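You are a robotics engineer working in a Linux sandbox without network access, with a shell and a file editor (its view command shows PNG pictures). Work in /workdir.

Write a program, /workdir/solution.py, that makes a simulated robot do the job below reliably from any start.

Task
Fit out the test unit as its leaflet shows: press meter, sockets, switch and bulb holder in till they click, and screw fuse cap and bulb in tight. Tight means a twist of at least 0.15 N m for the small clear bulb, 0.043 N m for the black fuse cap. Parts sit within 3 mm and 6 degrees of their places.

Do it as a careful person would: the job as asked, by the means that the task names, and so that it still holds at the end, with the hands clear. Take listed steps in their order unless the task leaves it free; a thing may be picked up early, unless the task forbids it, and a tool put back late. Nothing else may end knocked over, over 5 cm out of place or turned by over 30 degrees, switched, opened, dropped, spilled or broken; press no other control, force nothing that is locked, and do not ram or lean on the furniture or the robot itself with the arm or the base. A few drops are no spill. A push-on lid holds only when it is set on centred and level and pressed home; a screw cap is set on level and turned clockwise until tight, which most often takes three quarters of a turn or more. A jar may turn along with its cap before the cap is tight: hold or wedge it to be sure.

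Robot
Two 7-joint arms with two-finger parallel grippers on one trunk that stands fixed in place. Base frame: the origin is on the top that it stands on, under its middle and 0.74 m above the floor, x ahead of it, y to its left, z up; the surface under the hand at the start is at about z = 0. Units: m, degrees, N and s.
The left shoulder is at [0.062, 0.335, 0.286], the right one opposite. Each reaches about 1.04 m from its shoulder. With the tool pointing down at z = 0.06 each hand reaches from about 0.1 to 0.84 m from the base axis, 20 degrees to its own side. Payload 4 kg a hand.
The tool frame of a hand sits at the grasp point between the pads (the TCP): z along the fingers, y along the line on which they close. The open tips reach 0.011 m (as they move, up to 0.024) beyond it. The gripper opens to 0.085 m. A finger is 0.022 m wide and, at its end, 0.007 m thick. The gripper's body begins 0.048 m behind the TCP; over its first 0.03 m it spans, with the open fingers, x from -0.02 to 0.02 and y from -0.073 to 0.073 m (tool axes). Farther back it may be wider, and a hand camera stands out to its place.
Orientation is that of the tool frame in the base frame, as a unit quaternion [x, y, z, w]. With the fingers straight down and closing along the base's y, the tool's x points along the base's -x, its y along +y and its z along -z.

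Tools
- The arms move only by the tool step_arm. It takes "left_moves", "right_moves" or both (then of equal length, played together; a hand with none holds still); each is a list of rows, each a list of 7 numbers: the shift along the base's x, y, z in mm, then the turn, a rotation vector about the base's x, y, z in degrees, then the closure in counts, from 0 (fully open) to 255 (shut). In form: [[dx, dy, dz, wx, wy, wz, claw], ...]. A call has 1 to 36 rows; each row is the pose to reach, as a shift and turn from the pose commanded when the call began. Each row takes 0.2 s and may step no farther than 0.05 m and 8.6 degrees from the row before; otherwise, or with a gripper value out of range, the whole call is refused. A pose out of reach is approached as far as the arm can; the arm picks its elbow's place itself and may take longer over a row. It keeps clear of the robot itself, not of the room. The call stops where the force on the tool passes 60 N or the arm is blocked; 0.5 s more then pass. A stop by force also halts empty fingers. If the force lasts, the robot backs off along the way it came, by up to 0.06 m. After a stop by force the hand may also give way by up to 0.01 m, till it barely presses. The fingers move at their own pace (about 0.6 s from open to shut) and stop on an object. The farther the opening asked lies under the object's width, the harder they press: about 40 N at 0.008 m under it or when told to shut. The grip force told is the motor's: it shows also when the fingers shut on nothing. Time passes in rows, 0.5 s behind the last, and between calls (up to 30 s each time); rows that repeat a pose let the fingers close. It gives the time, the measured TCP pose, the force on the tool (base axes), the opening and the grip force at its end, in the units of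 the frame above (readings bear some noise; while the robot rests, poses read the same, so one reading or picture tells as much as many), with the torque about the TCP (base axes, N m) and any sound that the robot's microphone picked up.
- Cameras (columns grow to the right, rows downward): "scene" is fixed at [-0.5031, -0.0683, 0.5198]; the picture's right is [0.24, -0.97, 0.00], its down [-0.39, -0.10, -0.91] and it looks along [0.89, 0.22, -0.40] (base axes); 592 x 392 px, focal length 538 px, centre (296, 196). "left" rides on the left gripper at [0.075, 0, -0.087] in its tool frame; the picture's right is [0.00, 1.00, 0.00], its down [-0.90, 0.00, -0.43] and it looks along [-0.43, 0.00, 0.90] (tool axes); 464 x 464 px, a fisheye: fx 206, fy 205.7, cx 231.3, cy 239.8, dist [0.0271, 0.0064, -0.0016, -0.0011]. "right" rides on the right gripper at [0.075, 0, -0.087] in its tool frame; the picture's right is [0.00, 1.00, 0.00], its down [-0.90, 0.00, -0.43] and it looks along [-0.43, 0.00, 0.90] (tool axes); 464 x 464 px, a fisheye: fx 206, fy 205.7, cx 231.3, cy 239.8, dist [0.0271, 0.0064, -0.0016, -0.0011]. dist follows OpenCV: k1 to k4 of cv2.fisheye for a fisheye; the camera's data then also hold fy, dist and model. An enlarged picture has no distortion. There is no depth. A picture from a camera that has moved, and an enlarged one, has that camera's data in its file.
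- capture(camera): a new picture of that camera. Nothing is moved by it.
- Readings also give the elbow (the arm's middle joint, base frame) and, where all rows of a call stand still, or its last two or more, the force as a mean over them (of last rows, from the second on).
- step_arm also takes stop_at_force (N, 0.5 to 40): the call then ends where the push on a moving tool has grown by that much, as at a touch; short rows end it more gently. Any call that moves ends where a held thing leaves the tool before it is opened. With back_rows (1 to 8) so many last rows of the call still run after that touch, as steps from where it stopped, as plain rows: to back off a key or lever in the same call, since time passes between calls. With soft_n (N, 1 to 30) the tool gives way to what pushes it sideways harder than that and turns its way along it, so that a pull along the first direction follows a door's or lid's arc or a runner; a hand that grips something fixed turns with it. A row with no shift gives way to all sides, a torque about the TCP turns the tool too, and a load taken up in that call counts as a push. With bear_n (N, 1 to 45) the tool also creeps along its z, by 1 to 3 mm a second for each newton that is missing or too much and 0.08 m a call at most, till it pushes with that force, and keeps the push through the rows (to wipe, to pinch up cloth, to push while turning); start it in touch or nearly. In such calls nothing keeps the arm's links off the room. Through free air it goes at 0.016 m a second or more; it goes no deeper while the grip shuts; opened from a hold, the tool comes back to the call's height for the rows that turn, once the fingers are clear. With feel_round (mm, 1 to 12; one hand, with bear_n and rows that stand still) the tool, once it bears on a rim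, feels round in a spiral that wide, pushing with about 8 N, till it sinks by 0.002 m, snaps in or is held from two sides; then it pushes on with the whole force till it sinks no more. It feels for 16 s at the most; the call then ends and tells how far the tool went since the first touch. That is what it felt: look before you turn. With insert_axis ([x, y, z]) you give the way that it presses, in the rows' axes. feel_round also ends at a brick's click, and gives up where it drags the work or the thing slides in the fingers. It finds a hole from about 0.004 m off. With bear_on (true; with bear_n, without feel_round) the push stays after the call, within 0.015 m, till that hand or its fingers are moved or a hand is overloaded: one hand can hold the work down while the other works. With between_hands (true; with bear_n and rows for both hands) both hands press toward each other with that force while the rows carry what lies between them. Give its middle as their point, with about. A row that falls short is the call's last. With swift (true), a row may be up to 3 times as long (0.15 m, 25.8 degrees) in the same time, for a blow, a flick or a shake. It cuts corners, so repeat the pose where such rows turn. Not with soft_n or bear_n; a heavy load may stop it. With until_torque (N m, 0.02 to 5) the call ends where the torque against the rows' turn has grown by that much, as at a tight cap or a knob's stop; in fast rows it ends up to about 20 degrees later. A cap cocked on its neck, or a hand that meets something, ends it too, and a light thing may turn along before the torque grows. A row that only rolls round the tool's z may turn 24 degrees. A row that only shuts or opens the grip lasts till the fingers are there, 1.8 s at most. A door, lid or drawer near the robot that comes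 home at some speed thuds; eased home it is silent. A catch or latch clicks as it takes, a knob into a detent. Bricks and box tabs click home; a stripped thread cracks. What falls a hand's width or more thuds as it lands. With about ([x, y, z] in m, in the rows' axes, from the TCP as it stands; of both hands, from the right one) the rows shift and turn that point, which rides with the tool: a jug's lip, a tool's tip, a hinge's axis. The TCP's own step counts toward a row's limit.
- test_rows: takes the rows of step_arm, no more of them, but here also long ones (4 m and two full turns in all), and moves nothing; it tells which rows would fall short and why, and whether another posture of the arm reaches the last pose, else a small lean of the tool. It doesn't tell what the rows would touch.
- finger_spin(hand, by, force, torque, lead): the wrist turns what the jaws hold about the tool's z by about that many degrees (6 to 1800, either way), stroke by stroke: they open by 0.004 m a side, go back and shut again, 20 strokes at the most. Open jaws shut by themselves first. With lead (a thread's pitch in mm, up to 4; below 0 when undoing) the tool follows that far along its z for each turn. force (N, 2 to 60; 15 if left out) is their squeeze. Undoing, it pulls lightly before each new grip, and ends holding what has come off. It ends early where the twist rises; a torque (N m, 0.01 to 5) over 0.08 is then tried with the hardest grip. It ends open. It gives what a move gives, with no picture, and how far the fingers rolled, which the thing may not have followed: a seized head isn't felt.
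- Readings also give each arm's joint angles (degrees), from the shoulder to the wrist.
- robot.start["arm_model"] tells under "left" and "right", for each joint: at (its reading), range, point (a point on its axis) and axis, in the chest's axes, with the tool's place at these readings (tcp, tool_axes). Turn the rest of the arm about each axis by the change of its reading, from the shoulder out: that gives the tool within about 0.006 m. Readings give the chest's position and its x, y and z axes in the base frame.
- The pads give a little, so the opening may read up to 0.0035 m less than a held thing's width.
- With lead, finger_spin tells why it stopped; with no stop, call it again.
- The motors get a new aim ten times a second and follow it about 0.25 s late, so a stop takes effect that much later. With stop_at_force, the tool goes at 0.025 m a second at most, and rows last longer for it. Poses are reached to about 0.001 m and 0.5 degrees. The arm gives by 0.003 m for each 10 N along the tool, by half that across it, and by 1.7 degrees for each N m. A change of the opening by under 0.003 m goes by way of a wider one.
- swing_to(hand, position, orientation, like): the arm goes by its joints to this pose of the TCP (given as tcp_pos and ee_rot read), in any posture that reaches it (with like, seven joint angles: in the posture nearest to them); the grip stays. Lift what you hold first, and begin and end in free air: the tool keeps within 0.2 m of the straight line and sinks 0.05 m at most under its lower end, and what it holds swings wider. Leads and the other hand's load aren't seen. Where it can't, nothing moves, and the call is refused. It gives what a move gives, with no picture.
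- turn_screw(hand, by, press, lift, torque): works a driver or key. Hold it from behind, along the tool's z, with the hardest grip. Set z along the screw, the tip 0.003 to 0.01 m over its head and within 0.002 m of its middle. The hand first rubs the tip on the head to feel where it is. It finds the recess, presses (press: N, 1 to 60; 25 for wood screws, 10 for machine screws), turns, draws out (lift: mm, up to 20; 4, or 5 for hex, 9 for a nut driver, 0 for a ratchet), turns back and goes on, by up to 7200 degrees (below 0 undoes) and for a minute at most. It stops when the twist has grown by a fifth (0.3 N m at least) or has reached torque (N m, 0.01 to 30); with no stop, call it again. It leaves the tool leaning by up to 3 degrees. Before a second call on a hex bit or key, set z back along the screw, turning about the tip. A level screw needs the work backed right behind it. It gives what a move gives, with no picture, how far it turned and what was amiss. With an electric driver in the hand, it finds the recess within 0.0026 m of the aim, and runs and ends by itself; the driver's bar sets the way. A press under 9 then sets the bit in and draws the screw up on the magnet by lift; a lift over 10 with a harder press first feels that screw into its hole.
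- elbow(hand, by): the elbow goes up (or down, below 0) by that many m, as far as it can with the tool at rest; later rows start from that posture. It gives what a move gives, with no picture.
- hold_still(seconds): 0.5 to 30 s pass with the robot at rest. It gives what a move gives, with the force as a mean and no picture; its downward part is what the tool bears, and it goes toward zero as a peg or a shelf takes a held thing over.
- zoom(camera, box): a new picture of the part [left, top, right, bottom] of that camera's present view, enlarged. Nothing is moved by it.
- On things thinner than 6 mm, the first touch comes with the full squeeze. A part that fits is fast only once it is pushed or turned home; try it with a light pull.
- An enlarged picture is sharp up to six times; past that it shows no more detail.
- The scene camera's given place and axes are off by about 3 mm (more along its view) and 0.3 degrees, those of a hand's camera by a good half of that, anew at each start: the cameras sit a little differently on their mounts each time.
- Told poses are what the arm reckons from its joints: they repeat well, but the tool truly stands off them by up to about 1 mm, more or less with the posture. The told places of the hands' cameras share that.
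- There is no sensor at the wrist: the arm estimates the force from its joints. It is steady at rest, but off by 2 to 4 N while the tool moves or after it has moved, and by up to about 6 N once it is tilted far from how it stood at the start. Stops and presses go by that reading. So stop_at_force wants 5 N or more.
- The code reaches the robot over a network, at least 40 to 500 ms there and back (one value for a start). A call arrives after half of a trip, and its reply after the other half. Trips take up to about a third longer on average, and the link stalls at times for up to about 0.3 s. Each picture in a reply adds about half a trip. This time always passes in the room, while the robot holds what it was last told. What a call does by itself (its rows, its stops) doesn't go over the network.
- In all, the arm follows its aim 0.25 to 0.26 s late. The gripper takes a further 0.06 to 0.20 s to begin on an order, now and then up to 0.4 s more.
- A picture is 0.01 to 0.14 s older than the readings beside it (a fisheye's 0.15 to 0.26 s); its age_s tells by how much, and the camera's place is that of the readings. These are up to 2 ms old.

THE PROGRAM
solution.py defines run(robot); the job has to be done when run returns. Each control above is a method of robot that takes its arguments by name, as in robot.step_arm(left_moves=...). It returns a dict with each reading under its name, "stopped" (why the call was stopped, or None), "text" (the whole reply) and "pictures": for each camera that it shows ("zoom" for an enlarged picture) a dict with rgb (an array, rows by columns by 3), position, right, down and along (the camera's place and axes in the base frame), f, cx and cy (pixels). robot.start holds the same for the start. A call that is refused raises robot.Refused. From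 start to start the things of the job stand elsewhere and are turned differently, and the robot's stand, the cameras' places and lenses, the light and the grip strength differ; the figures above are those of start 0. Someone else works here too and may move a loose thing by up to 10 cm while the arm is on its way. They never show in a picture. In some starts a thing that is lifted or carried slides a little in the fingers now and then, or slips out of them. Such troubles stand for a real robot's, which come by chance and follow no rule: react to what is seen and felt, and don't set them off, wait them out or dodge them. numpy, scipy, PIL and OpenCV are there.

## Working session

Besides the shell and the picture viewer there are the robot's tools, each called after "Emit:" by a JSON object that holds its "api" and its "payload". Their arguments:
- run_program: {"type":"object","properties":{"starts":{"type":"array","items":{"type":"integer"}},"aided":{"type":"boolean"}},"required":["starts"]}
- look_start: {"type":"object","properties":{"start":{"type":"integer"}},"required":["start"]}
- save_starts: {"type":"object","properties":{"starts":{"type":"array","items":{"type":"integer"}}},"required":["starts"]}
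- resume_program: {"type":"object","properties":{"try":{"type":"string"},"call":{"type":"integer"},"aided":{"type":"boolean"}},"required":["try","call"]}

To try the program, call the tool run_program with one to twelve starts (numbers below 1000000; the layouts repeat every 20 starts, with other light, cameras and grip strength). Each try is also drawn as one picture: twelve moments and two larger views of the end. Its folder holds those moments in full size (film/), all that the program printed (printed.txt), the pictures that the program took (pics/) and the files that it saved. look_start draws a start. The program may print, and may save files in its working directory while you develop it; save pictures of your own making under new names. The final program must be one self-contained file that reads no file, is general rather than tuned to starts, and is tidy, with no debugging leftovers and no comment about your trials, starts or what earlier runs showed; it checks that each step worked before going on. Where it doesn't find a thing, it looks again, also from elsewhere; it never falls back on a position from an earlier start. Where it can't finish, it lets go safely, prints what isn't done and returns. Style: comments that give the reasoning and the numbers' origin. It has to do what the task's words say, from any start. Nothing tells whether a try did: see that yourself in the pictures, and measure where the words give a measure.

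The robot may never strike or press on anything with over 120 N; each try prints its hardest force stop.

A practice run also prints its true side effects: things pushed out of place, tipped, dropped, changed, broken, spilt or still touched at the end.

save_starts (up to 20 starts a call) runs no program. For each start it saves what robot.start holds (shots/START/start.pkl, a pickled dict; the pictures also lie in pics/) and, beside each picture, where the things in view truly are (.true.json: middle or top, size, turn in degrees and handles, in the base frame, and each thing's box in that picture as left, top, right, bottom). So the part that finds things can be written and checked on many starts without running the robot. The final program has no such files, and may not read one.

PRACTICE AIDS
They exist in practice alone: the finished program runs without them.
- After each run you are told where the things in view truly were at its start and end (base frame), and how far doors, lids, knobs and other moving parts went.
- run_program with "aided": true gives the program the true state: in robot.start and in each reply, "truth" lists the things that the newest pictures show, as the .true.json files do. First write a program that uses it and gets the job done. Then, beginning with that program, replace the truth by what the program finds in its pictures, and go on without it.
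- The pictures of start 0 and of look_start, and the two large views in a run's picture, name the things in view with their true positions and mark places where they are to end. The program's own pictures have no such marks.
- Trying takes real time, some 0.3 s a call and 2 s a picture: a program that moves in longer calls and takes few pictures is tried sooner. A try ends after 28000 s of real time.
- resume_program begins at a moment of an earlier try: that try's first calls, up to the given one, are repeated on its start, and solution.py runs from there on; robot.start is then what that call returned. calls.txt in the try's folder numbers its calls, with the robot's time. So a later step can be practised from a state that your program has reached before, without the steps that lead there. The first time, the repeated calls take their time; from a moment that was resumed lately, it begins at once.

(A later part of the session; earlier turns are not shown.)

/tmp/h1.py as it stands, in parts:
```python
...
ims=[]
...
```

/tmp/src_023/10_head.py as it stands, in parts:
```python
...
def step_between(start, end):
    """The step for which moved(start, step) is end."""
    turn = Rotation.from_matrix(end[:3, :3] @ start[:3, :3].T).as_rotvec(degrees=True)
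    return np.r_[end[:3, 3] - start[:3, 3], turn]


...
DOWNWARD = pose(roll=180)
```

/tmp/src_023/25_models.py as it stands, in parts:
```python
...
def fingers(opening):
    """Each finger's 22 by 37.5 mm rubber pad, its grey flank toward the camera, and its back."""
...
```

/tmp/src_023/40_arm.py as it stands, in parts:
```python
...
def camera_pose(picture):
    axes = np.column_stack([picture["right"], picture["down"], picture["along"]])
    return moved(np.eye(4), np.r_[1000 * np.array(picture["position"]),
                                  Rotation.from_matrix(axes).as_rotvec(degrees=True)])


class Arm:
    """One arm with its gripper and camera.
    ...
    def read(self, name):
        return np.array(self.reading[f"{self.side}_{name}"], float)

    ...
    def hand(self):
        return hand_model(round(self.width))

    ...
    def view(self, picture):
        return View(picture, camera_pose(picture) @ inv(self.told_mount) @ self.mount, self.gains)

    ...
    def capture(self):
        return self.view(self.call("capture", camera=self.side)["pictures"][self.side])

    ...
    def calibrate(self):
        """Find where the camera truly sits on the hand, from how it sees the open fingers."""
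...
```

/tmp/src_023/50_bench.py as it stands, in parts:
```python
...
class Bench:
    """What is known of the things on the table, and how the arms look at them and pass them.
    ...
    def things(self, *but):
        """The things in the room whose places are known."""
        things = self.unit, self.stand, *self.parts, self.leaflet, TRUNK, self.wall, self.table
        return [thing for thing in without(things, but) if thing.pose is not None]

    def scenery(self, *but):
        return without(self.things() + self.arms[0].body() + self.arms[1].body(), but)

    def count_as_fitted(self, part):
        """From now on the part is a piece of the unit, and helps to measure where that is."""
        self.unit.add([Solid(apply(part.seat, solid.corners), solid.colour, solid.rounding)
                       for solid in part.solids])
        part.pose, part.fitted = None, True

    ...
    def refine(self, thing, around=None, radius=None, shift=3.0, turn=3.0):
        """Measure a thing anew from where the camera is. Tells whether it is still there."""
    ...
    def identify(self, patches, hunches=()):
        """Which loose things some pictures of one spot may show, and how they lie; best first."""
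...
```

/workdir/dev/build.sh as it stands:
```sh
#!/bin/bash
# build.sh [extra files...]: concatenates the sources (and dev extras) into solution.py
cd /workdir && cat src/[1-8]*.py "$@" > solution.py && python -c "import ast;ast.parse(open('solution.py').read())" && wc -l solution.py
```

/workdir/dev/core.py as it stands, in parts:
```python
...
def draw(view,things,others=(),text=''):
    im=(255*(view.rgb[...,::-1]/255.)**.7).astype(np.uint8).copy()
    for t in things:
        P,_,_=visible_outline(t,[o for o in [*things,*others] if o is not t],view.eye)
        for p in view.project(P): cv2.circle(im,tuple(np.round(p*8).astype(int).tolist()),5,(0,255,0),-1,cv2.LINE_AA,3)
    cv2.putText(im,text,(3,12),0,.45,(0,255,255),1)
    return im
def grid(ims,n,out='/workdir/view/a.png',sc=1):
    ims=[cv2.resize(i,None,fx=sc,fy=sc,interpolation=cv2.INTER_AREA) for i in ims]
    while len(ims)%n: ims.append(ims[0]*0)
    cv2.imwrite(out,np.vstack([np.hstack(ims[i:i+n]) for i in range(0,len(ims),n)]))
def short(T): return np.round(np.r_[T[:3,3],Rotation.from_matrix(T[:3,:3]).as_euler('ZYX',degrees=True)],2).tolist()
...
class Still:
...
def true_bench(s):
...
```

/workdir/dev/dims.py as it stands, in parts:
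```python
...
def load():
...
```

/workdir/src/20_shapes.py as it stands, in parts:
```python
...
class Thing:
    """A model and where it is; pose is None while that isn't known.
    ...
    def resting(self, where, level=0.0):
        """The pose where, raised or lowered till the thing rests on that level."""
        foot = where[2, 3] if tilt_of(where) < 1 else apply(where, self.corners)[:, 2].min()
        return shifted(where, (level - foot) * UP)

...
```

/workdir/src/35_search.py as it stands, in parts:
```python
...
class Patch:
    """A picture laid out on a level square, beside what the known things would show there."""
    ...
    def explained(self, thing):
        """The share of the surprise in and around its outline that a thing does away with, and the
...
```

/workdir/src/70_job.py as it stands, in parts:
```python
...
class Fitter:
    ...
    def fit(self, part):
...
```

View /workdir/view/a.png

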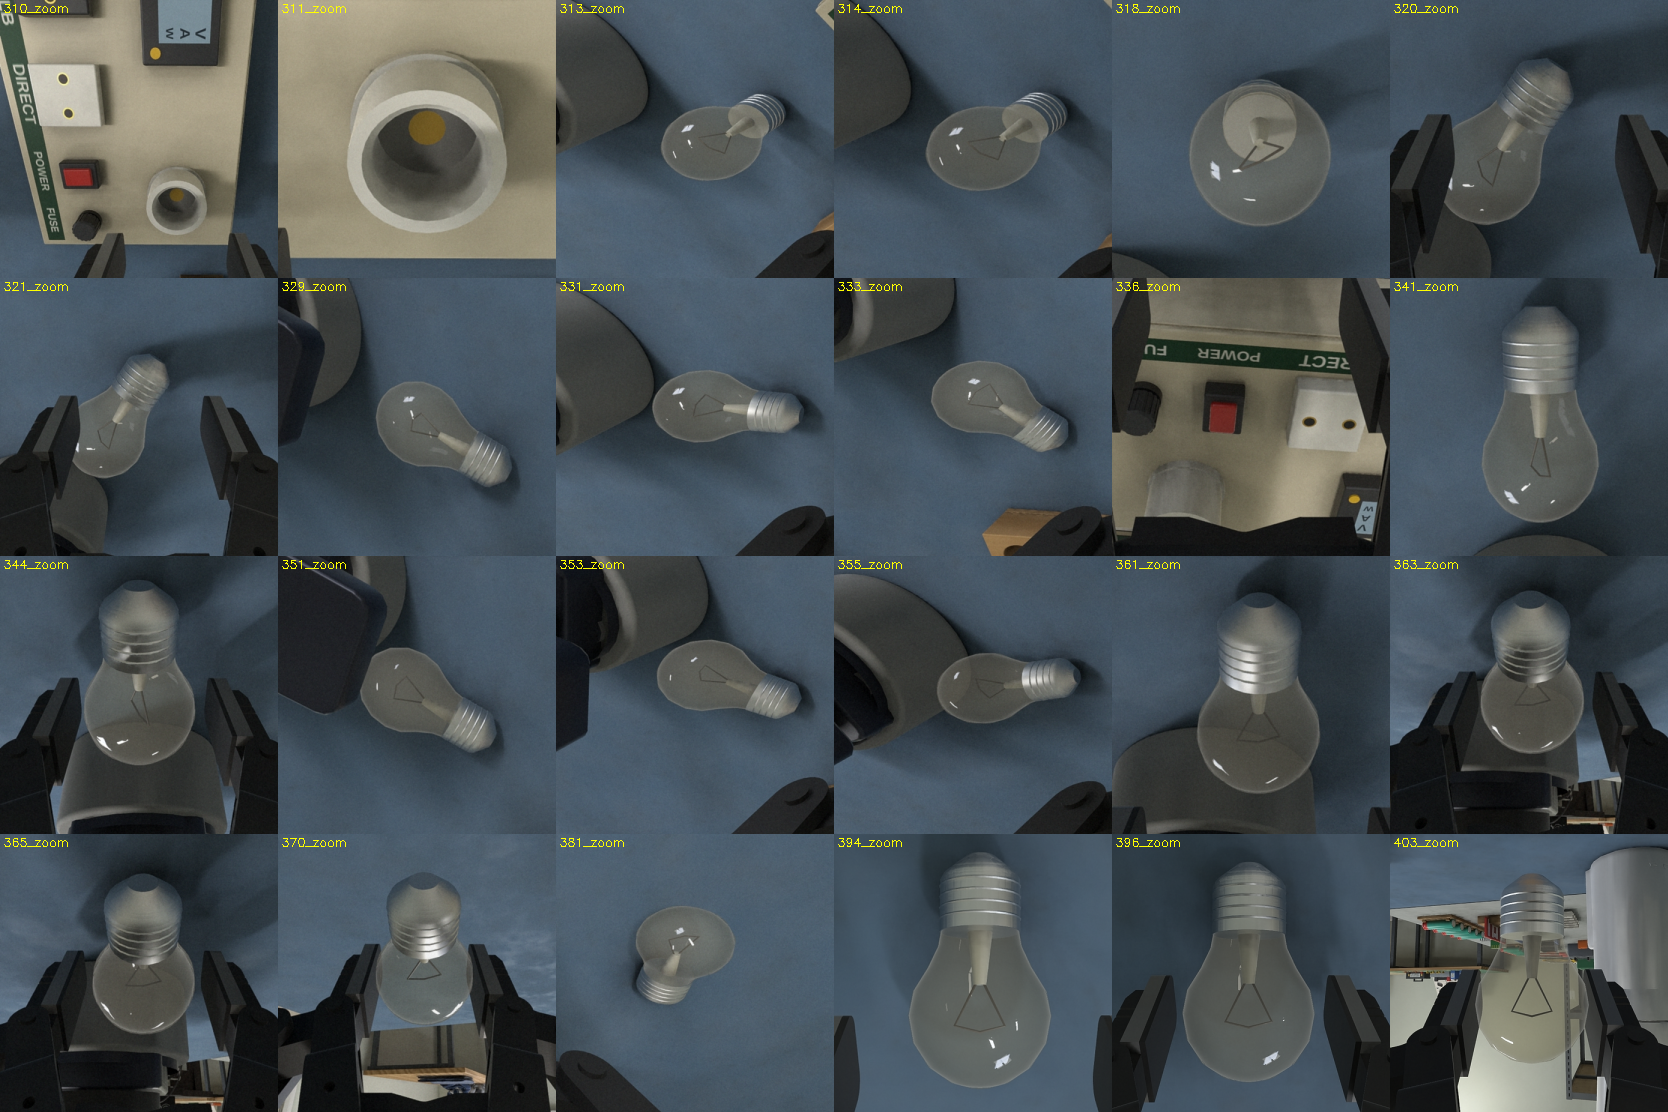

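Emit:
{"api": "save_starts", "payload": {"starts": [212]}}

```text
shots/212: start.pkl, pics/000_scene.true.json, pics/000_right.true.json, pics/000_left.true.json
```

```bash
cd /workdir && export OMP_NUM_THREADS=1 OPENBLAS_NUM_THREADS=1; cat > /tmp/h2.py <<'E'
exec(open('/workdir/dev/core.py').read())
def pic(n):
    c=json.load(open(f'runs/024_start212/pics/{n}_zoom.json')); c['rgb']=cv2.imread(f'runs/024_start212/pics/{n}_zoom.png')[...,::-1]; return c
b=true_bench(212); o=Still(212); arm=Arm(o,'right'); b.arms[0]=b.arm=arm
for p in b.parts[:6]: b.count_as_fitted(p)
def at(c,w):
    T=camera_pose(c)@inv(arm.told_mount); arm.reading=dict(arm.reading,right_tcp_pos=T[:3,3]/1000,right_ee_rot=Rotation.from_matrix(T[:3,:3]).as_quat(),right_gripper_width=w/1000); return T
zs=sorted(glob.glob('runs/024_start212/pics/*_zoom.png')); c=pic(zs[1][-12:-9]); at(c,85.2); arm.zoom=lambda *a: arm.view(c); arm.calibrate(); print(step_between(arm.told_mount,arm.mount))
bulb=b.parts[6]; print('true',short(bulb.pose)); ims=[]
for n in (313,314,318):
    c=pic(n); hand=at(c,56); print(n,short(hand@DOWNWARD),b.refine(bulb),short(bulb.pose)); ims.append(draw(arm.view(c),[bulb],b.scenery(bulb)))
for n in (320,321):
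    c=pic(n); hand=at(c,56); v=arm.view(c); print(n,short(hand@DOWNWARD),'bulb in tool',short(inv(hand)@bulb.pose))
    ims.append(draw(v,[bulb,Thing('f',fingers(56),hand)],b.things(bulb)))
    p=Patch(v,b.scenery(bulb),bulb.middle,2*bulb.radius,1.5); print(p.explained(bulb),fit(bulb, v, p.known, resting(3, 3), (4, 3, 1.5, 0.5)).share)
c=pic(329); at(c,56); v=arm.view(c); m=bulb.middle; bulb.pose=None; b.bare=np.array([[-900,-900],[900,-900],[900,900],[-900,900.]])
F=b.identify([Patch(v,b.scenery(),m*[1,1,.5]+[-25,0,0],75,1.3)]); print(F[0].name,F[0].merit,short(F[0].pose),F[0].middle); ims.append(draw(v,[F[0]],b.scenery()))
grid(ims,3)
E
python /tmp/h2.py; cat runs/024_start212/pics/32[01]_zoom.json; grep -c "" runs/024_start212/printed.txt; ls runs/024_start212/film
```

```text
[-0.44 -0.43 -0.76  0.    0.   -0.  ]
true [135.0, -10.0, 0.0, 147.0, 0.0, 0.0]
313 [319.73, 59.37, 146.8, 99.72, 0.23, 0.11] True [132.61, -11.34, 0.29, 147.3, 0.07, 0.06]
314 [319.69, 59.37, 146.9, 99.68, 0.22, 0.1] True [132.4, -11.7, 0.02, 147.49, 0.06, 0.06]
318 [131.53, -9.24, 153.12, 28.75, -0.14, 0.12] True [131.42, -10.31, -0.67, 147.12, -0.04, 0.09]
320 [131.32, -11.05, 62.28, 28.8, -0.09, 0.1] bulb in tool [0.35, -0.48, 62.95, -118.32, -0.01, -179.78]
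(np.float64(0.2846947717379326), np.float64(0.98586017282011)) 0.225
321 [131.42, -10.91, 62.46, 28.79, -0.11, 0.12] bulb in tool [0.17, -0.4, 63.13, -118.33, -0.01, -179.76]
(np.float64(0.3048190226966997), np.float64(0.9866352201257862)) 0.2585669781931464
bulb 0.797212026661299 [148.1, -14.12, 11.09, 175.1, 77.13, 0.03] [112.1  -11.02  19.35]
{"position": [0.1983, 0.0252, 0.1492], "right": [0.4835, -0.8753, -0.0012], "down": [-0.7906, -0.4373, 0.4286], "along": [-0.3756, -0.2063, -0.9035], "f": 633.6, "cx": 242.2, "cy": 118.3, "age_s": 0.188}{"position": [0.1984, 0.0253, 0.1494], "right": [0.4834, -0.8753, -0.0014], "down": [-0.7907, -0.4374, 0.4283], "along": [-0.3756, -0.2059, -0.9036], "f": 474.0, "cx": 234.3, "cy": 142.1, "age_s": 0.193}5
00_0s.png
01_62s.png
02_94s.png
03_143s.png
04_196s.png
05_271s.png
06_339s.png
07_480s.png
08_609s.png
09_856s.png
10_1002s.png
11_1150s.png
```

View /workdir/view/a.png

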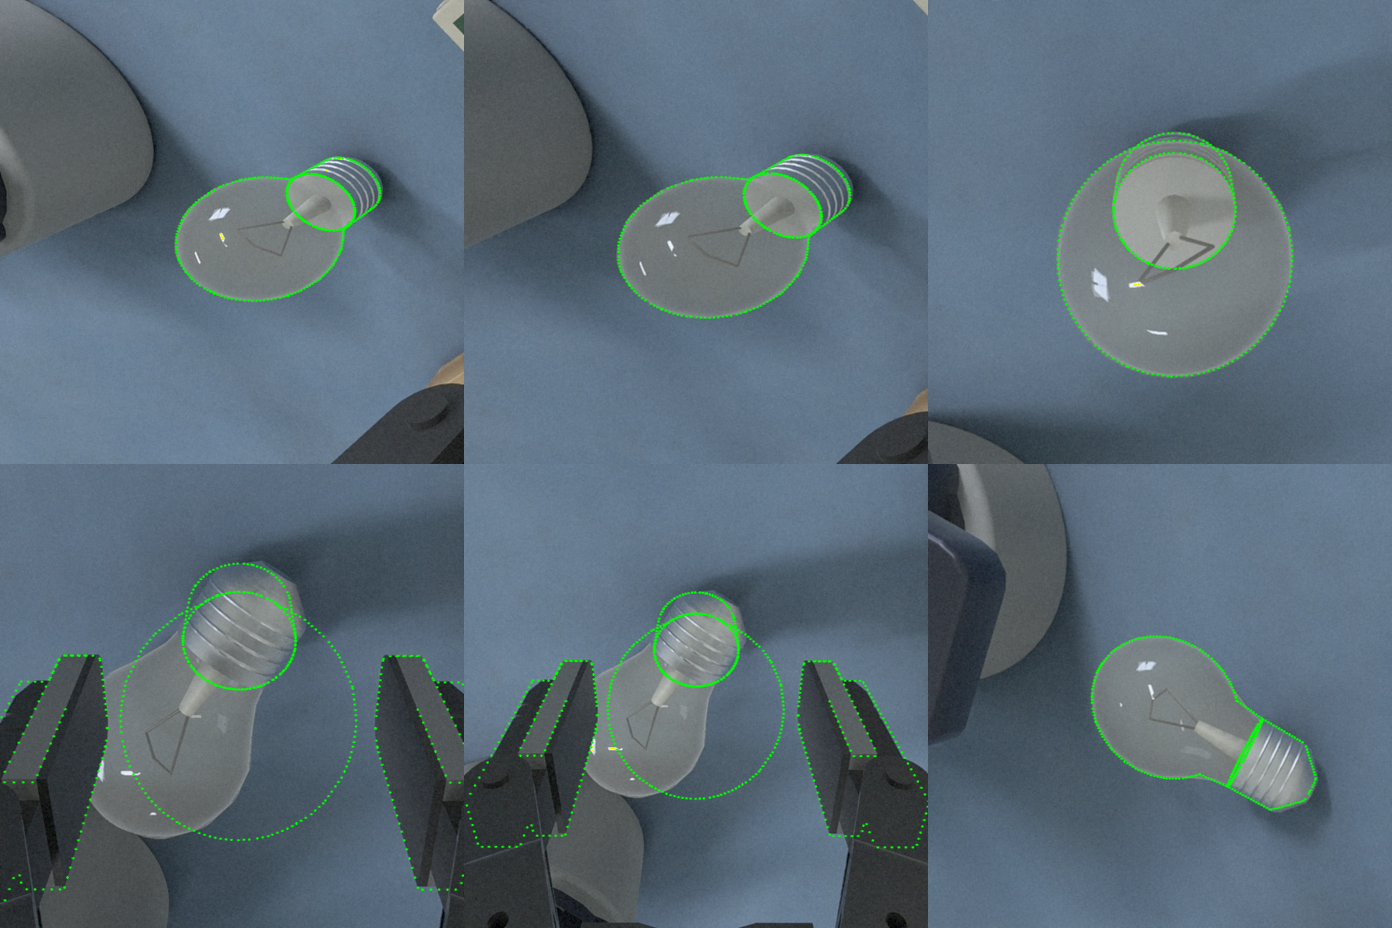

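```bash
cd /workdir && cat > dev/only_bulb.py <<'E'
_binit=Bench.__init__
def _bi(s,robot):
    _binit(s,robot)
    for p in s.parts[:6]: s.count_as_fitted(p)
Bench.__init__=_bi
E
dev/build.sh dev/rec.py dev/hooks.py dev/only_bulb.py
```

```text
1933 solution.py
```

Emit:
{"api": "resume_program", "payload": {"try": "024_start199", "call": 284, "aided": true}}

```text
start 199: the program crashed; ended at 704 s after 0 calls; force stops 0; side effects: none; picture: runs/028_start199/film.png
truly, at the start (base frame, m): panel meter middle [0.156, 0.147, 0.015], turned 116.0 degrees; black socket module middle [0.227, 0.289, 0.015], turned 148.0 degrees; white socket module middle [0.474, 0.289, 0.015], turned 62.0 degrees; red switch module middle [0.095, -0.029, 0.013], turned -63.0 degrees; black fuse cap middle [0.128, -0.243, 0.017], turned 128.0 degrees; white bulb holder middle [0.275, -0.083, 0.019], turned 113.0 degrees; small clear bulb middle [0.246, -0.283, 0.037], turned -83.0 degrees; test unit leaflet middle [0.455, -0.121, 0.133], turned -136.0 degrees; bulb stand middle [0.175, -0.136, 0.013], turned -135.0 degrees
truly, at the end (base frame, m): panel meter middle [0.355, 0.081, 0.051], turned -135.0 degrees; black socket module middle [0.317, 0.139, 0.051], turned -135.0 degrees; white socket module middle [0.276, 0.098, 0.051], turned 45.0 degrees; red switch module middle [0.24, 0.062, 0.055], turned -135.0 degrees; black fuse cap middle [0.213, 0.035, 0.057], turned 97.0 degrees; white bulb holder middle [0.276, 0.004, 0.063], turned 136.0 degrees; small clear bulb middle [0.154, -0.153, 0.041], turned 30.0 degrees; bulb stand middle [0.169, -0.137, 0.013], turned -139.0 degrees; test unit leaflet middle [0.455, -0.121, 0.133], turned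 -136.0 degrees
Traceback (most recent call last):
  File "solution.py", line 1927, in run
    try: _run(_Rec(robot,save))
         ~~~~^^^^^^^^^^^^^^^^^^
  File "solution.py", line 1860, in run
    bench = Bench(robot)
  File "solution.py", line 1931, in _bi
    _binit(s,robot)
    ~~~~~~^^^^^^^^^
  File "solution.py", line 989, in __init__
    self.arms = [Arm(robot, "right"), Arm(robot, "left")]
                 ~~~^^^^^^^^^^^^^^^^
  File "solution.py", line 792, in __init__
    self.lens = robot.start["pictures"][side]
                ~~~~~~~~~~~~~~~~~~~~~~~^^^^^^
KeyError: 'right'
```

```bash
cd /workdir && r=$(ls -d runs/026_*); grep -v " \. " $r/log.txt | cut -c1-220 | head -70
```

```text
ls: cannot access 'runs/026_*': No such file or directory
grep: /log.txt: No such file or directory
```

```bash
cd /workdir && cat > dev/only_bulb.py <<'E'
_binit=Bench.__init__
def _bi(s,robot):
    for c in ('left','right'): robot.start['pictures'][c]=robot.capture(camera=c)['pictures'][c]
    _binit(s,robot)
    for p in s.parts[:6]: s.count_as_fitted(p)
Bench.__init__=_bi
E
dev/build.sh dev/rec.py dev/hooks.py dev/only_bulb.py
```

```text
1934 solution.py
```

Emit:
{"api": "resume_program", "payload": {"try": "024_start199", "call": 284, "aided": true}}

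```text
start 199: the program ran to its end; ended at 1082 s after 105 calls; force stops 0; side effects: none; picture: runs/029_start199/film.png
truly, at the start (base frame, m): panel meter middle [0.156, 0.147, 0.015], turned 116.0 degrees; black socket module middle [0.227, 0.289, 0.015], turned 148.0 degrees; white socket module middle [0.474, 0.289, 0.015], turned 62.0 degrees; red switch module middle [0.095, -0.029, 0.013], turned -63.0 degrees; black fuse cap middle [0.128, -0.243, 0.017], turned 128.0 degrees; white bulb holder middle [0.275, -0.083, 0.019], turned 113.0 degrees; small clear bulb middle [0.246, -0.283, 0.037], turned -83.0 degrees; test unit leaflet middle [0.455, -0.121, 0.133], turned -136.0 degrees; bulb stand middle [0.175, -0.136, 0.013], turned -135.0 degrees
truly, at the end (base frame, m): panel meter middle [0.355, 0.081, 0.051], turned -135.0 degrees; black socket module middle [0.317, 0.139, 0.051], turned -135.0 degrees; white socket module middle [0.276, 0.098, 0.051], turned 45.0 degrees; red switch module middle [0.24, 0.062, 0.055], turned -135.0 degrees; black fuse cap middle [0.213, 0.035, 0.057], turned 97.0 degrees; white bulb holder middle [0.276, 0.004, 0.063], turned 136.0 degrees; small clear bulb middle [0.276, 0.004, 0.097], turned 98.0 degrees; test unit leaflet middle [0.455, -0.121, 0.133], turned -136.0 degrees
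bulb: it has slid in the fingers
All parts are fitted.
```

```bash
cd /workdir && r=$(ls -dt runs/* | head -1); echo $r; grep -v " \. " $r/log.txt | cut -c1-220 | head -70
```

```text
runs/029_start199
5 t710  mount left [-1.5  1.5  2.3  0.   0.  -0. ]
8 t720  mount right [ 3.2 -2.1  0.6 -0.   0.   0. ]
10 t720   refine unit True 0.89 [-1.1 -1.  -0.3  0.  -0.1  0.1] 
10 t720  unit True [292.0, 64.2, -0.3, -134.9, 0.1, 0.1] [390.5, -53.5, -0.1, -136.2, 0.1, 0.1]
12 t720    rec 1 [ 165. -145.   15.] stand 0.89 [ 170. -138.   -0. -139.   -0.    0.] true[-1.  1. -0.] tilt 0
13 t720    rec 1 [ 121. -188.   15.] bulb 0.50 [ 152. -155.    4. -139.   -0.    0.] true[2. 2. 0.] tilt 9
13 t720  scan puzzles [('bulb', 0.5, [152.0, -155.0, 41.0])] missing ['bulb']
13 t720  look at [ 152. -155.   46.]
15 t732    rec 1 [ 152. -155.   41.] bulb 0.54 [ 124. -246.   11.   83.   77.    0.] true[25. 57. 22.] tilt 9
15 t732  look at [ 152. -155.   46.]
17 t745    rec 2 [ 152. -155.   41.] bulb 0.52 [ 151. -153.    4. -138.   -0.    0.] true[ 3.  0. -0.] tilt 9
17 t745  look at [ 152. -155.   46.]
21 t757    rec 3 [ 152. -155.   41.] bulb 0.68 [ 155. -155.    4. -140.    0.   -0.] true[-1.  2.  0.] tilt 9
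22 t757  scan puzzles [] missing []
22 t757  look at [ 155. -155.   45.]
24 t780    rec 1 [ 155. -155.   41.] bulb 0.67 [ 157. -156.    4. -140.    0.   -0.] true[-3.  3.  0.] tilt 9
24 t780  look at [ 155. -155.   45.]
27 t789    rec 2 [ 155. -155.   41.] bulb 0.68 [ 155. -155.    4. -141.    0.   -0.] true[-1.  2.  0.] tilt 9
27 t789  look at [ 155. -155.   45.]
29 t804    rec 3 [ 155. -155.   41.] bulb 0.68 [ 155. -155.    4. -141.   -0.   -0.] true[-1.  2.  0.] tilt 9
30 t804   refine stand True 0.91 [-1.8 -1.   0.   0.1  0.  -0.1] true[ 1.  2. -0.] tilt 0
31 t804   refine bulb False 0.44 [0. 0. 0. 0. 0. 0.] true[-1.  2.  0.] tilt 9
32 t804  scan puzzles [] missing []
32 t804 MOVE bulb left -> unit [276.3, 3.3, 70.5, -119.9, 0.1, 0.1] grasp 0.0 w 44/55 src 1.2 tgt 1.2 [-0.0, -0.0, 63.2, 60.0, -0.1, -0.0]
40 t850   refine bulb True 0.58 [ 2.2  3.2  0.2 -0.1 -0.1 -0.4] true[-3. -1.  0.] tilt 9
42 t854   refine bulb True 0.50 [-0.8 -0.4  0.5 -0.   0.   0.4] true[-3. -0. -0.] tilt 9
46 t862   held [-0.9  7.6 -1.1 -9.2 -1.3  0. ] True [138, 0.44, 235, 0.76, 233, 0.75, 231, 0.75, 232, 0.75] true[-0. -1. -0.] tilt 9
46 t862 SETBACK it has slid in the fingers
48 t865   held [-0.9  0.4 -0.  -0.  -0.3  0.1] True [237, 0.75, 237, 0.75, 237, 0.75, 238, 0.76, 237, 0.75] true[ 0. -1.  0.] tilt 0
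49 t865   refine stand True 0.91 [ 1.7  3.2  0.2  0.  -0.1  0. ] true[-1. -1. -0.] tilt 0
53 t878  look at [ 150. -155.   45.]
55 t880    rec 1 [ 150. -155.   41.] bulb 0.79 [ 152. -152.    3. -123.    0.    0.] true[-1. -1.  1.] tilt 0
56 t880   refine stand True 0.81 [ 0.1 -0.4 -0.6 -0.   0.2  0.3] true[-1. -1.  0.] tilt 0
57 t880   refine bulb True 0.77 [-0.2  0.2 -0.3 -0.  -0.  -0.2] true[-0. -1.  1.] tilt 0
58 t880  scan puzzles [] missing []
58 t880 MOVE bulb left -> unit [276.3, 3.3, 70.5, -74.9, -0.0, 0.2] grasp 0.0 w 45/56 src 1.2 tgt 1.2 [-0.0, -0.0, 63.2, 15.0, -0.0, -0.0]
61 t890   refine bulb True 0.99 [ 1.   0.4  0.8 -0.   0.  -0.2] true[-1. -1.  0.] tilt 0
63 t895   refine bulb True 0.82 [-0.6  0.1  0.5  0.  -0.   0.5] true[-1. -1. -0.] tilt 0
67 t903   held [ 1.6 -0.1  0.  -0.3  0.5  0.1] True [253, 0.82, 253, 0.82, 253, 0.82, 252, 0.81, 252, 0.81] true[ 0. -1. -1.] tilt 0
68 t903   refine unit True 0.91 [-0.1  0.6  1.7 -0.4 -0.1  0.2] 
103 t1078   refine unit True 0.90 [-0.7  0.6 -0.7  0.2  0.1 -0. ] 
104 t1078   refine bulb True 0.90 [ 0.1  0.2  0.3  0.2 -0.1 -0. ] true[ 0. -1. -1.] tilt 0
```

```bash
cd /workdir && dev/build.sh && awk 'length>100' solution.py; cp solution.py dev/solution_030.py; rm -rf /tmp/src_030; cp -r src /tmp/src_030; diff dev/solution_023.py solution.py
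```

```text
1872 solution.py
210a211
>         self.has_globe = solids[0].colour == GLASS
587c588
<     return thing.solids[0].colour == GLASS and thing.middle[2] > PANEL
---
>     return thing.has_globe and thing.middle[2] > PANEL
1615c1616
<         self.bench.arm.set_opening(grasp.width - 6.5 if part.solids[0].colour == GLASS else 0)
---
>         self.bench.arm.set_opening(grasp.width - 6.5 if part.has_globe else 0)
1649,1650c1650,1652
<         Between the pads it can swivel, and slide, mostly downward. Matches are compared by the
<         length of outline found, not by its share, which also grows if a faint piece is hidden.
---
>         Between the pads it can swivel, and slide, mostly downward; a globe can also roll from side
>         to side. Matches are compared by the length of outline found, not by its share, which also
>         grows if a faint piece is hidden.
1656a1659
>         loose = axes * [3, 1, 8, 10 if held.has_globe else 0.5, 10, 1.5]
1658c1661
<                         axes * [3, 1, 8, 0.5, 10, 1.5], (5, 4, 3, 2, 1.5, 0.8, 0.5), held.pose)
---
>                         loose, (5, 4, 3, 2, 1.5, 0.8, 0.5), held.pose)
```

Emit:
{"api": "run_program", "payload": {"starts": [260,261,262,263,264,265,266,267,268,269,270,271]}}

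```text
start 260: the program ran to its end; ended at 661 s after 273 calls; force stops 0; side effects: none; picture: runs/030_start260/film.png
truly, at the start (base frame, m): panel meter middle [0.497, 0.392, 0.015], turned -175.0 degrees; black socket module middle [0.2, 0.288, 0.015], turned -51.0 degrees; white socket module middle [0.45, 0.286, 0.015], turned -108.0 degrees; red switch module middle [0.187, 0.059, 0.013], turned 111.0 degrees; black fuse cap middle [0.206, -0.162, 0.017], turned -82.0 degrees; white bulb holder middle [0.15, 0.22, 0.019], turned -45.0 degrees; small clear bulb middle [0.104, 0.074, 0.037], turned 65.0 degrees; test unit leaflet middle [0.457, -0.015, 0.133], turned -134.0 degrees; bulb stand middle [0.21, -0.03, 0.013], turned -135.0 degrees
truly, at the end (base frame, m): panel meter middle [0.39, 0.187, 0.051], turned -135.0 degrees; black socket module middle [0.352, 0.245, 0.051], turned 45.0 degrees; white socket module middle [0.311, 0.204, 0.051], turned -135.0 degrees; red switch module middle [0.276, 0.168, 0.055], turned -135.0 degrees; black fuse cap middle [0.248, 0.141, 0.057], turned -80.0 degrees; white bulb holder middle [0.311, 0.11, 0.063], turned -45.0 degrees; small clear bulb middle [0.311, 0.11, 0.097], turned 40.0 degrees; test unit leaflet middle [0.457, -0.015, 0.133], turned -134.0 degrees; bulb stand middle [0.21, -0.03, 0.013], turned -135.0 degrees
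meter: it is no longer where it was seen
All parts are fitted.

start 261: the program ran to its end; ended at 602 s after 235 calls; force stops 0; side effects: none; picture: runs/030_start261/film.png
truly, at the start (base frame, m): panel meter middle [0.418, 0.176, 0.015], turned -50.0 degrees; black socket module middle [0.187, 0.228, 0.015], turned -9.0 degrees; white socket module middle [0.368, 0.24, 0.015], turned -18.0 degrees; red switch module middle [0.153, -0.06, 0.013], turned 171.0 degrees; black fuse cap middle [0.339, -0.02, 0.017], turned -57.0 degrees; white bulb holder middle [0.113, 0.007, 0.019], turned -10.0 degrees; small clear bulb middle [0.221, -0.162, 0.037], turned -170.0 degrees; test unit leaflet middle [0.471, -0.114, 0.133], turned -135.0 degrees; bulb stand middle [0.175, -0.136, 0.013], turned -135.0 degrees
truly, at the end (base frame, m): panel meter middle [0.355, 0.081, 0.051], turned -135.0 degrees; black socket module middle [0.317, 0.139, 0.051], turned 45.0 degrees; white socket module middle [0.276, 0.098, 0.051], turned 45.0 degrees; red switch module middle [0.24, 0.062, 0.055], turned -135.0 degrees; black fuse cap middle [0.213, 0.035, 0.057], turned -101.0 degrees; white bulb holder middle [0.276, 0.004, 0.063], turned 45.0 degrees; small clear bulb middle [0.276, 0.004, 0.097], turned -155.0 degrees; test unit leaflet middle [0.471, -0.114, 0.133], turned -135.0 degrees
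All parts are fitted.

start 262: the program ran to its end; ended at 782 s after 303 calls; force stops 0; side effects: none; picture: runs/030_start262/film.png
truly, at the start (base frame, m): panel meter middle [0.364, 0.392, 0.015], turned 127.0 degrees; black socket module middle [0.476, 0.311, 0.015], turned -85.0 degrees; white socket module middle [0.191, 0.144, 0.015], turned 174.0 degrees; red switch module middle [0.351, 0.039, 0.013], turned -52.0 degrees; black fuse cap middle [0.366, -0.079, 0.017], turned 45.0 degrees; white bulb holder middle [0.169, 0.079, 0.019], turned -174.0 degrees; small clear bulb middle [0.293, 0.001, 0.037], turned -173.0 degrees; bulb stand middle [0.42, -0.023, 0.013], turned -90.0 degrees; test unit leaflet middle [0.614, 0.202, 0.133], turned -90.0 degrees
truly, at the end (base frame, m): panel meter middle [0.394, 0.258, 0.051], turned -90.0 degrees; black socket module middle [0.326, 0.272, 0.051], turned -91.0 degrees; white socket module middle [0.326, 0.214, 0.051], turned 90.0 degrees; red switch module middle [0.326, 0.164, 0.055], turned -91.0 degrees; black fuse cap middle [0.326, 0.125, 0.057], turned 3.0 degrees; white bulb holder middle [0.392, 0.148, 0.063], turned 180.0 degrees; small clear bulb middle [0.392, 0.148, 0.097], turned 76.0 degrees; bulb stand middle [0.42, -0.023, 0.013], turned -90.0 degrees; test unit leaflet middle [0.614, 0.202, 0.133], turned -90.0 degrees
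All parts are fitted.

start 263: the program ran to its end; ended at 841 s after 332 calls; force stops 0; side effects: none; picture: runs/030_start263/film.png
truly, at the start (base frame, m): panel meter middle [0.424, 0.505, 0.015], turned -103.0 degrees; black socket module middle [0.511, 0.266, 0.015], turned 56.0 degrees; white socket module middle [0.599, 0.332, 0.015], turned -113.0 degrees; red switch module middle [0.077, 0.07, 0.013], turned 110.0 degrees; black fuse cap middle [0.272, 0.031, 0.017], turned 95.0 degrees; white bulb holder middle [0.097, 0.202, 0.019], turned -85.0 degrees; small clear bulb middle [0.125, 0.125, 0.037], turned -70.0 degrees; test unit leaflet middle [0.506, 0.016, 0.133], turned -134.0 degrees; bulb stand middle [0.21, -0.03, 0.013], turned -135.0 degrees
truly, at the end (base frame, m): panel meter middle [0.39, 0.187, 0.051], turned -135.0 degrees; black socket module middle [0.352, 0.245, 0.051], turned 45.0 degrees; white socket module middle [0.311, 0.204, 0.051], turned -135.0 degrees; red switch module middle [0.276, 0.168, 0.055], turned -135.0 degrees; black fuse cap middle [0.248, 0.141, 0.057], turned 179.0 degrees; white bulb holder middle [0.311, 0.11, 0.063], turned -135.0 degrees; small clear bulb middle [0.311, 0.11, 0.097], turned -97.0 degrees; test unit leaflet middle [0.506, 0.016, 0.133], turned -134.0 degrees; bulb stand middle [0.21, -0.03, 0.013], turned -135.0 degrees
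switch: the hand was stopped on its way (stopped in row 9 (left hand): the held thing left the tool; the commanded pose is now the measured one)
switch: it has slid in the fingers
All parts are fitted.

start 264: the program ran to its end; ended at 627 s after 233 calls; force stops 0; side effects: none; picture: runs/030_start264/film.png
truly, at the start (base frame, m): panel meter middle [0.263, 0.221, 0.015], turned 125.0 degrees; black socket module middle [0.379, 0.346, 0.015], turned 56.0 degrees; white socket module middle [0.383, 0.186, 0.015], turned -157.0 degrees; red switch module middle [0.036, -0.157, 0.013], turned 96.0 degrees; black fuse cap middle [0.149, -0.082, 0.017], turned 125.0 degrees; white bulb holder middle [0.228, -0.126, 0.019], turned -103.0 degrees; small clear bulb middle [0.324, -0.061, 0.037], turned 12.0 degrees; test unit leaflet middle [0.435, -0.15, 0.133], turned -135.0 degrees; bulb stand middle [0.139, -0.172, 0.013], turned -135.0 degrees
truly, at the end (base frame, m): panel meter middle [0.32, 0.045, 0.051], turned -135.0 degrees; black socket module middle [0.281, 0.103, 0.051], turned 45.0 degrees; white socket module middle [0.24, 0.062, 0.051], turned -135.0 degrees; red switch module middle [0.205, 0.027, 0.055], turned -135.0 degrees; black fuse cap middle [0.177, -0.001, 0.057], turned 154.0 degrees; white bulb holder middle [0.24, -0.031, 0.063], turned -45.0 degrees; small clear bulb middle [0.24, -0.031, 0.097], turned 1.0 degrees; test unit leaflet middle [0.435, -0.15, 0.133], turned -135.0 degrees
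All parts are fitted.

start 265: the program ran to its end; ended at 770 s after 306 calls; force stops 0; side effects: none; picture: runs/030_start265/film.png
truly, at the start (base frame, m): panel meter middle [0.409, 0.279, 0.015], turned -118.0 degrees; black socket module middle [0.272, 0.326, 0.015], turned -109.0 degrees; white socket module middle [0.237, 0.26, 0.015], turned -103.0 degrees; red switch module middle [0.456, 0.089, 0.013], turned 140.0 degrees; black fuse cap middle [0.24, 0.077, 0.017], turned -46.0 degrees; white bulb holder middle [0.464, -0.261, 0.019], turned -134.0 degrees; small clear bulb middle [0.406, -0.046, 0.019], turned -99.0 degrees; test unit leaflet middle [0.597, 0.053, 0.133], turned -86.0 degrees; bulb stand middle [0.42, -0.123, 0.013], turned -90.0 degrees
truly, at the end (base frame, m): panel meter middle [0.394, 0.158, 0.051], turned -90.0 degrees; black socket module middle [0.326, 0.172, 0.051], turned -90.0 degrees; white socket module middle [0.326, 0.114, 0.051], turned -90.0 degrees; red switch module middle [0.326, 0.064, 0.055], turned 90.0 degrees; black fuse cap middle [0.326, 0.025, 0.057], turned 15.0 degrees; white bulb holder middle [0.392, 0.048, 0.063], turned -90.0 degrees; small clear bulb middle [0.392, 0.048, 0.097], turned -163.0 degrees; test unit leaflet middle [0.597, 0.053, 0.133], turned -86.0 degrees; bulb stand middle [0.42, -0.122, 0.013], turned -90.0 degrees
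All parts are fitted.

start 266: the program ran to its end; ended at 710 s after 251 calls; force stops 0; side effects: none; picture: runs/030_start266/film.png
truly, at the start (base frame, m): panel meter middle [0.394, 0.014, 0.015], turned -118.0 degrees; black socket module middle [0.497, 0.28, 0.015], turned 60.0 degrees; white socket module middle [0.565, 0.197, 0.015], turned -138.0 degrees; red switch module middle [0.287, 0.212, 0.013], turned 90.0 degrees; black fuse cap middle [0.151, -0.046, 0.017], turned -62.0 degrees; white bulb holder middle [0.154, 0.077, 0.019], turned -132.0 degrees; small clear bulb middle [0.216, 0.218, 0.037], turned 44.0 degrees; test unit leaflet middle [0.508, -0.075, 0.133], turned -136.0 degrees; bulb stand middle [0.21, -0.101, 0.013], turned -135.0 degrees
truly, at the end (base frame, m): panel meter middle [0.39, 0.116, 0.051], turned -135.0 degrees; black socket module middle [0.352, 0.174, 0.051], turned 45.0 degrees; white socket module middle [0.311, 0.133, 0.051], turned -135.0 degrees; red switch module middle [0.276, 0.098, 0.055], turned 45.0 degrees; black fuse cap middle [0.248, 0.07, 0.057], turned -43.0 degrees; white bulb holder middle [0.311, 0.04, 0.063], turned -135.0 degrees; small clear bulb middle [0.311, 0.04, 0.097], turned 33.0 degrees; test unit leaflet middle [0.508, -0.075, 0.133], turned -136.0 degrees; bulb stand middle [0.21, -0.101, 0.013], turned -135.0 degrees
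All parts are fitted.

start 267: the program ran to its end; ended at 712 s after 273 calls; force stops 0; side effects: none; picture: runs/030_start267/film.png
truly, at the start (base frame, m): panel meter middle [0.365, 0.388, 0.015], turned 100.0 degrees; black socket module middle [0.251, 0.253, 0.015], turned -27.0 degrees; white socket module middle [0.529, 0.404, 0.015], turned 172.0 degrees; red switch module middle [0.082, -0.027, 0.013], turned -166.0 degrees; black fuse cap middle [0.157, 0.069, 0.017], turned 138.0 degrees; white bulb holder middle [0.217, 0.024, 0.019], turned 161.0 degrees; small clear bulb middle [0.11, 0.135, 0.037], turned -137.0 degrees; test unit leaflet middle [0.466, 0.003, 0.133], turned -140.0 degrees; bulb stand middle [0.175, -0.066, 0.013], turned -135.0 degrees
truly, at the end (base frame, m): panel meter middle [0.355, 0.151, 0.051], turned -135.0 degrees; black socket module middle [0.317, 0.209, 0.051], turned -135.0 degrees; white socket module middle [0.276, 0.168, 0.051], turned 45.0 degrees; red switch module middle [0.24, 0.133, 0.055], turned -135.0 degrees; black fuse cap middle [0.213, 0.105, 0.057], turned -161.0 degrees; white bulb holder middle [0.276, 0.075, 0.063], turned -135.0 degrees; small clear bulb middle [0.276, 0.075, 0.097], turned -166.0 degrees; test unit leaflet middle [0.466, 0.003, 0.133], turned -140.0 degrees; bulb stand middle [0.175, -0.066, 0.013], turned -135.0 degrees
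All parts are fitted.

start 268: the program ran to its end; ended at 1308 s after 426 calls; force stops 0; side effects: none; picture: runs/030_start268/film.png
truly, at the start (base frame, m): panel meter middle [0.381, 0.441, 0.015], turned 171.0 degrees; black socket module middle [0.266, 0.276, 0.015], turned -2.0 degrees; white socket module middle [0.171, 0.242, 0.015], turned -57.0 degrees; red switch module middle [0.525, -0.087, 0.013], turned 80.0 degrees; black fuse cap middle [0.354, -0.003, 0.017], turned 111.0 degrees; white bulb holder middle [0.209, 0.022, 0.019], turned 5.0 degrees; small clear bulb middle [0.321, 0.071, 0.037], turned 163.0 degrees; bulb stand middle [0.42, -0.023, 0.013], turned -90.0 degrees; test unit leaflet middle [0.573, 0.209, 0.133], turned -92.0 degrees
truly, at the end (base frame, m): panel meter middle [0.394, 0.258, 0.051], turned -90.0 degrees; black socket module middle [0.326, 0.272, 0.051], turned 90.0 degrees; white socket module middle [0.326, 0.214, 0.051], turned -90.0 degrees; red switch module middle [0.326, 0.164, 0.055], turned 90.0 degrees; black fuse cap middle [0.326, 0.125, 0.057], turned 19.0 degrees; white bulb holder middle [0.392, 0.148, 0.063], turned 0.0 degrees; small clear bulb middle [0.392, 0.148, 0.097], turned 134.0 degrees; bulb stand middle [0.42, -0.023, 0.013], turned -90.0 degrees; test unit leaflet middle [0.573, 0.209, 0.133], turned -92.0 degrees
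meter: it slipped out of the fingers
meter: it is no longer where it was seen
meter: the hand was stopped on its way (stopped in row 12 (left hand): the held thing left the tool; the commanded pose is now the measured one)
All parts are fitted.

start 269: the program ran to its end; ended at 719 s after 258 calls; force stops 0; side effects: none; picture: runs/030_start269/film.png
truly, at the start (base frame, m): panel meter middle [0.405, 0.268, 0.015], turned 73.0 degrees; black socket module middle [0.534, 0.318, 0.015], turned -111.0 degrees; white socket module middle [0.49, 0.213, 0.015], turned -173.0 degrees; red switch module middle [0.249, 0.281, 0.013], turned 136.0 degrees; black fuse cap middle [0.126, 0.062, 0.017], turned -94.0 degrees; white bulb holder middle [0.159, 0.011, 0.019], turned -137.0 degrees; small clear bulb middle [0.158, -0.202, 0.037], turned 120.0 degrees; test unit leaflet middle [0.474, -0.09, 0.133], turned -131.0 degrees; bulb stand middle [0.21, -0.101, 0.013], turned -135.0 degrees
truly, at the end (base frame, m): panel meter middle [0.39, 0.116, 0.051], turned -135.0 degrees; black socket module middle [0.352, 0.174, 0.051], turned -135.0 degrees; white socket module middle [0.311, 0.133, 0.051], turned -135.0 degrees; red switch module middle [0.276, 0.098, 0.055], turned 45.0 degrees; black fuse cap middle [0.248, 0.07, 0.057], turned -125.0 degrees; white bulb holder middle [0.311, 0.04, 0.063], turned 135.0 degrees; small clear bulb middle [0.311, 0.04, 0.097], turned 166.0 degrees; test unit leaflet middle [0.474, -0.09, 0.133], turned -131.0 degrees; bulb stand middle [0.21, -0.101, 0.013], turned -135.0 degrees
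All parts are fitted.

start 270: the program ran to its end; ended at 846 s after 311 calls; force stops 0; side effects: none; picture: runs/030_start270/film.png
truly, at the start (base frame, m): panel meter middle [0.46, 0.362, 0.015], turned -4.0 degrees; black socket module middle [0.568, 0.254, 0.015], turned -72.0 degrees; white socket module middle [0.295, 0.345, 0.015], turned -179.0 degrees; red switch module middle [0.146, -0.193, 0.013], turned 84.0 degrees; black fuse cap middle [0.223, 0.26, 0.017], turned -103.0 degrees; white bulb holder middle [0.275, -0.035, 0.019], turned 178.0 degrees; small clear bulb middle [0.147, 0.239, 0.037], turned 47.0 degrees; test unit leaflet middle [0.434, -0.084, 0.133], turned -136.0 degrees; bulb stand middle [0.139, -0.101, 0.013], turned -135.0 degrees
truly, at the end (base frame, m): panel meter middle [0.32, 0.116, 0.051], turned -135.0 degrees; black socket module middle [0.281, 0.174, 0.051], turned -135.0 degrees; white socket module middle [0.24, 0.133, 0.051], turned -135.0 degrees; red switch module middle [0.205, 0.098, 0.055], turned 45.0 degrees; black fuse cap middle [0.177, 0.07, 0.057], turned -129.0 degrees; white bulb holder middle [0.24, 0.04, 0.063], turned 135.0 degrees; small clear bulb middle [0.24, 0.04, 0.097], turned 152.0 degrees; test unit leaflet middle [0.434, -0.084, 0.133], turned -136.0 degrees
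meter: the hand was stopped on its way (stopped in row 8 (left hand): the held thing left the tool; the commanded pose is now the measured one)
All parts are fitted.

start 271: the program ran to its end; ended at 629 s after 234 calls; force stops 0; side effects: none; picture: runs/030_start271/film.png
truly, at the start (base frame, m): panel meter middle [0.213, 0.201, 0.015], turned -43.0 degrees; black socket module middle [0.374, 0.263, 0.015], turned -90.0 degrees; white socket module middle [0.458, 0.247, 0.015], turned -161.0 degrees; red switch module middle [0.372, -0.24, 0.013], turned -139.0 degrees; black fuse cap middle [0.399, -0.196, 0.017], turned 170.0 degrees; white bulb holder middle [0.184, 0.051, 0.019], turned 39.0 degrees; small clear bulb middle [0.24, -0.072, 0.037], turned 37.0 degrees; bulb stand middle [0.42, -0.123, 0.013], turned -90.0 degrees; test unit leaflet middle [0.614, 0.102, 0.133], turned -90.0 degrees
truly, at the end (base frame, m): panel meter middle [0.394, 0.158, 0.051], turned -90.0 degrees; black socket module middle [0.326, 0.172, 0.051], turned -90.0 degrees; white socket module middle [0.326, 0.114, 0.051], turned -90.0 degrees; red switch module middle [0.326, 0.064, 0.055], turned -90.0 degrees; black fuse cap middle [0.326, 0.025, 0.057], turned 128.0 degrees; white bulb holder middle [0.392, 0.048, 0.063], turned 0.0 degrees; small clear bulb middle [0.392, 0.048, 0.097], turned -22.0 degrees; bulb stand middle [0.42, -0.123, 0.013], turned -90.0 degrees; test unit leaflet middle [0.614, 0.102, 0.133], turned -90.0 degrees
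black socket: it is no longer where it was seen
All parts are fitted.
```

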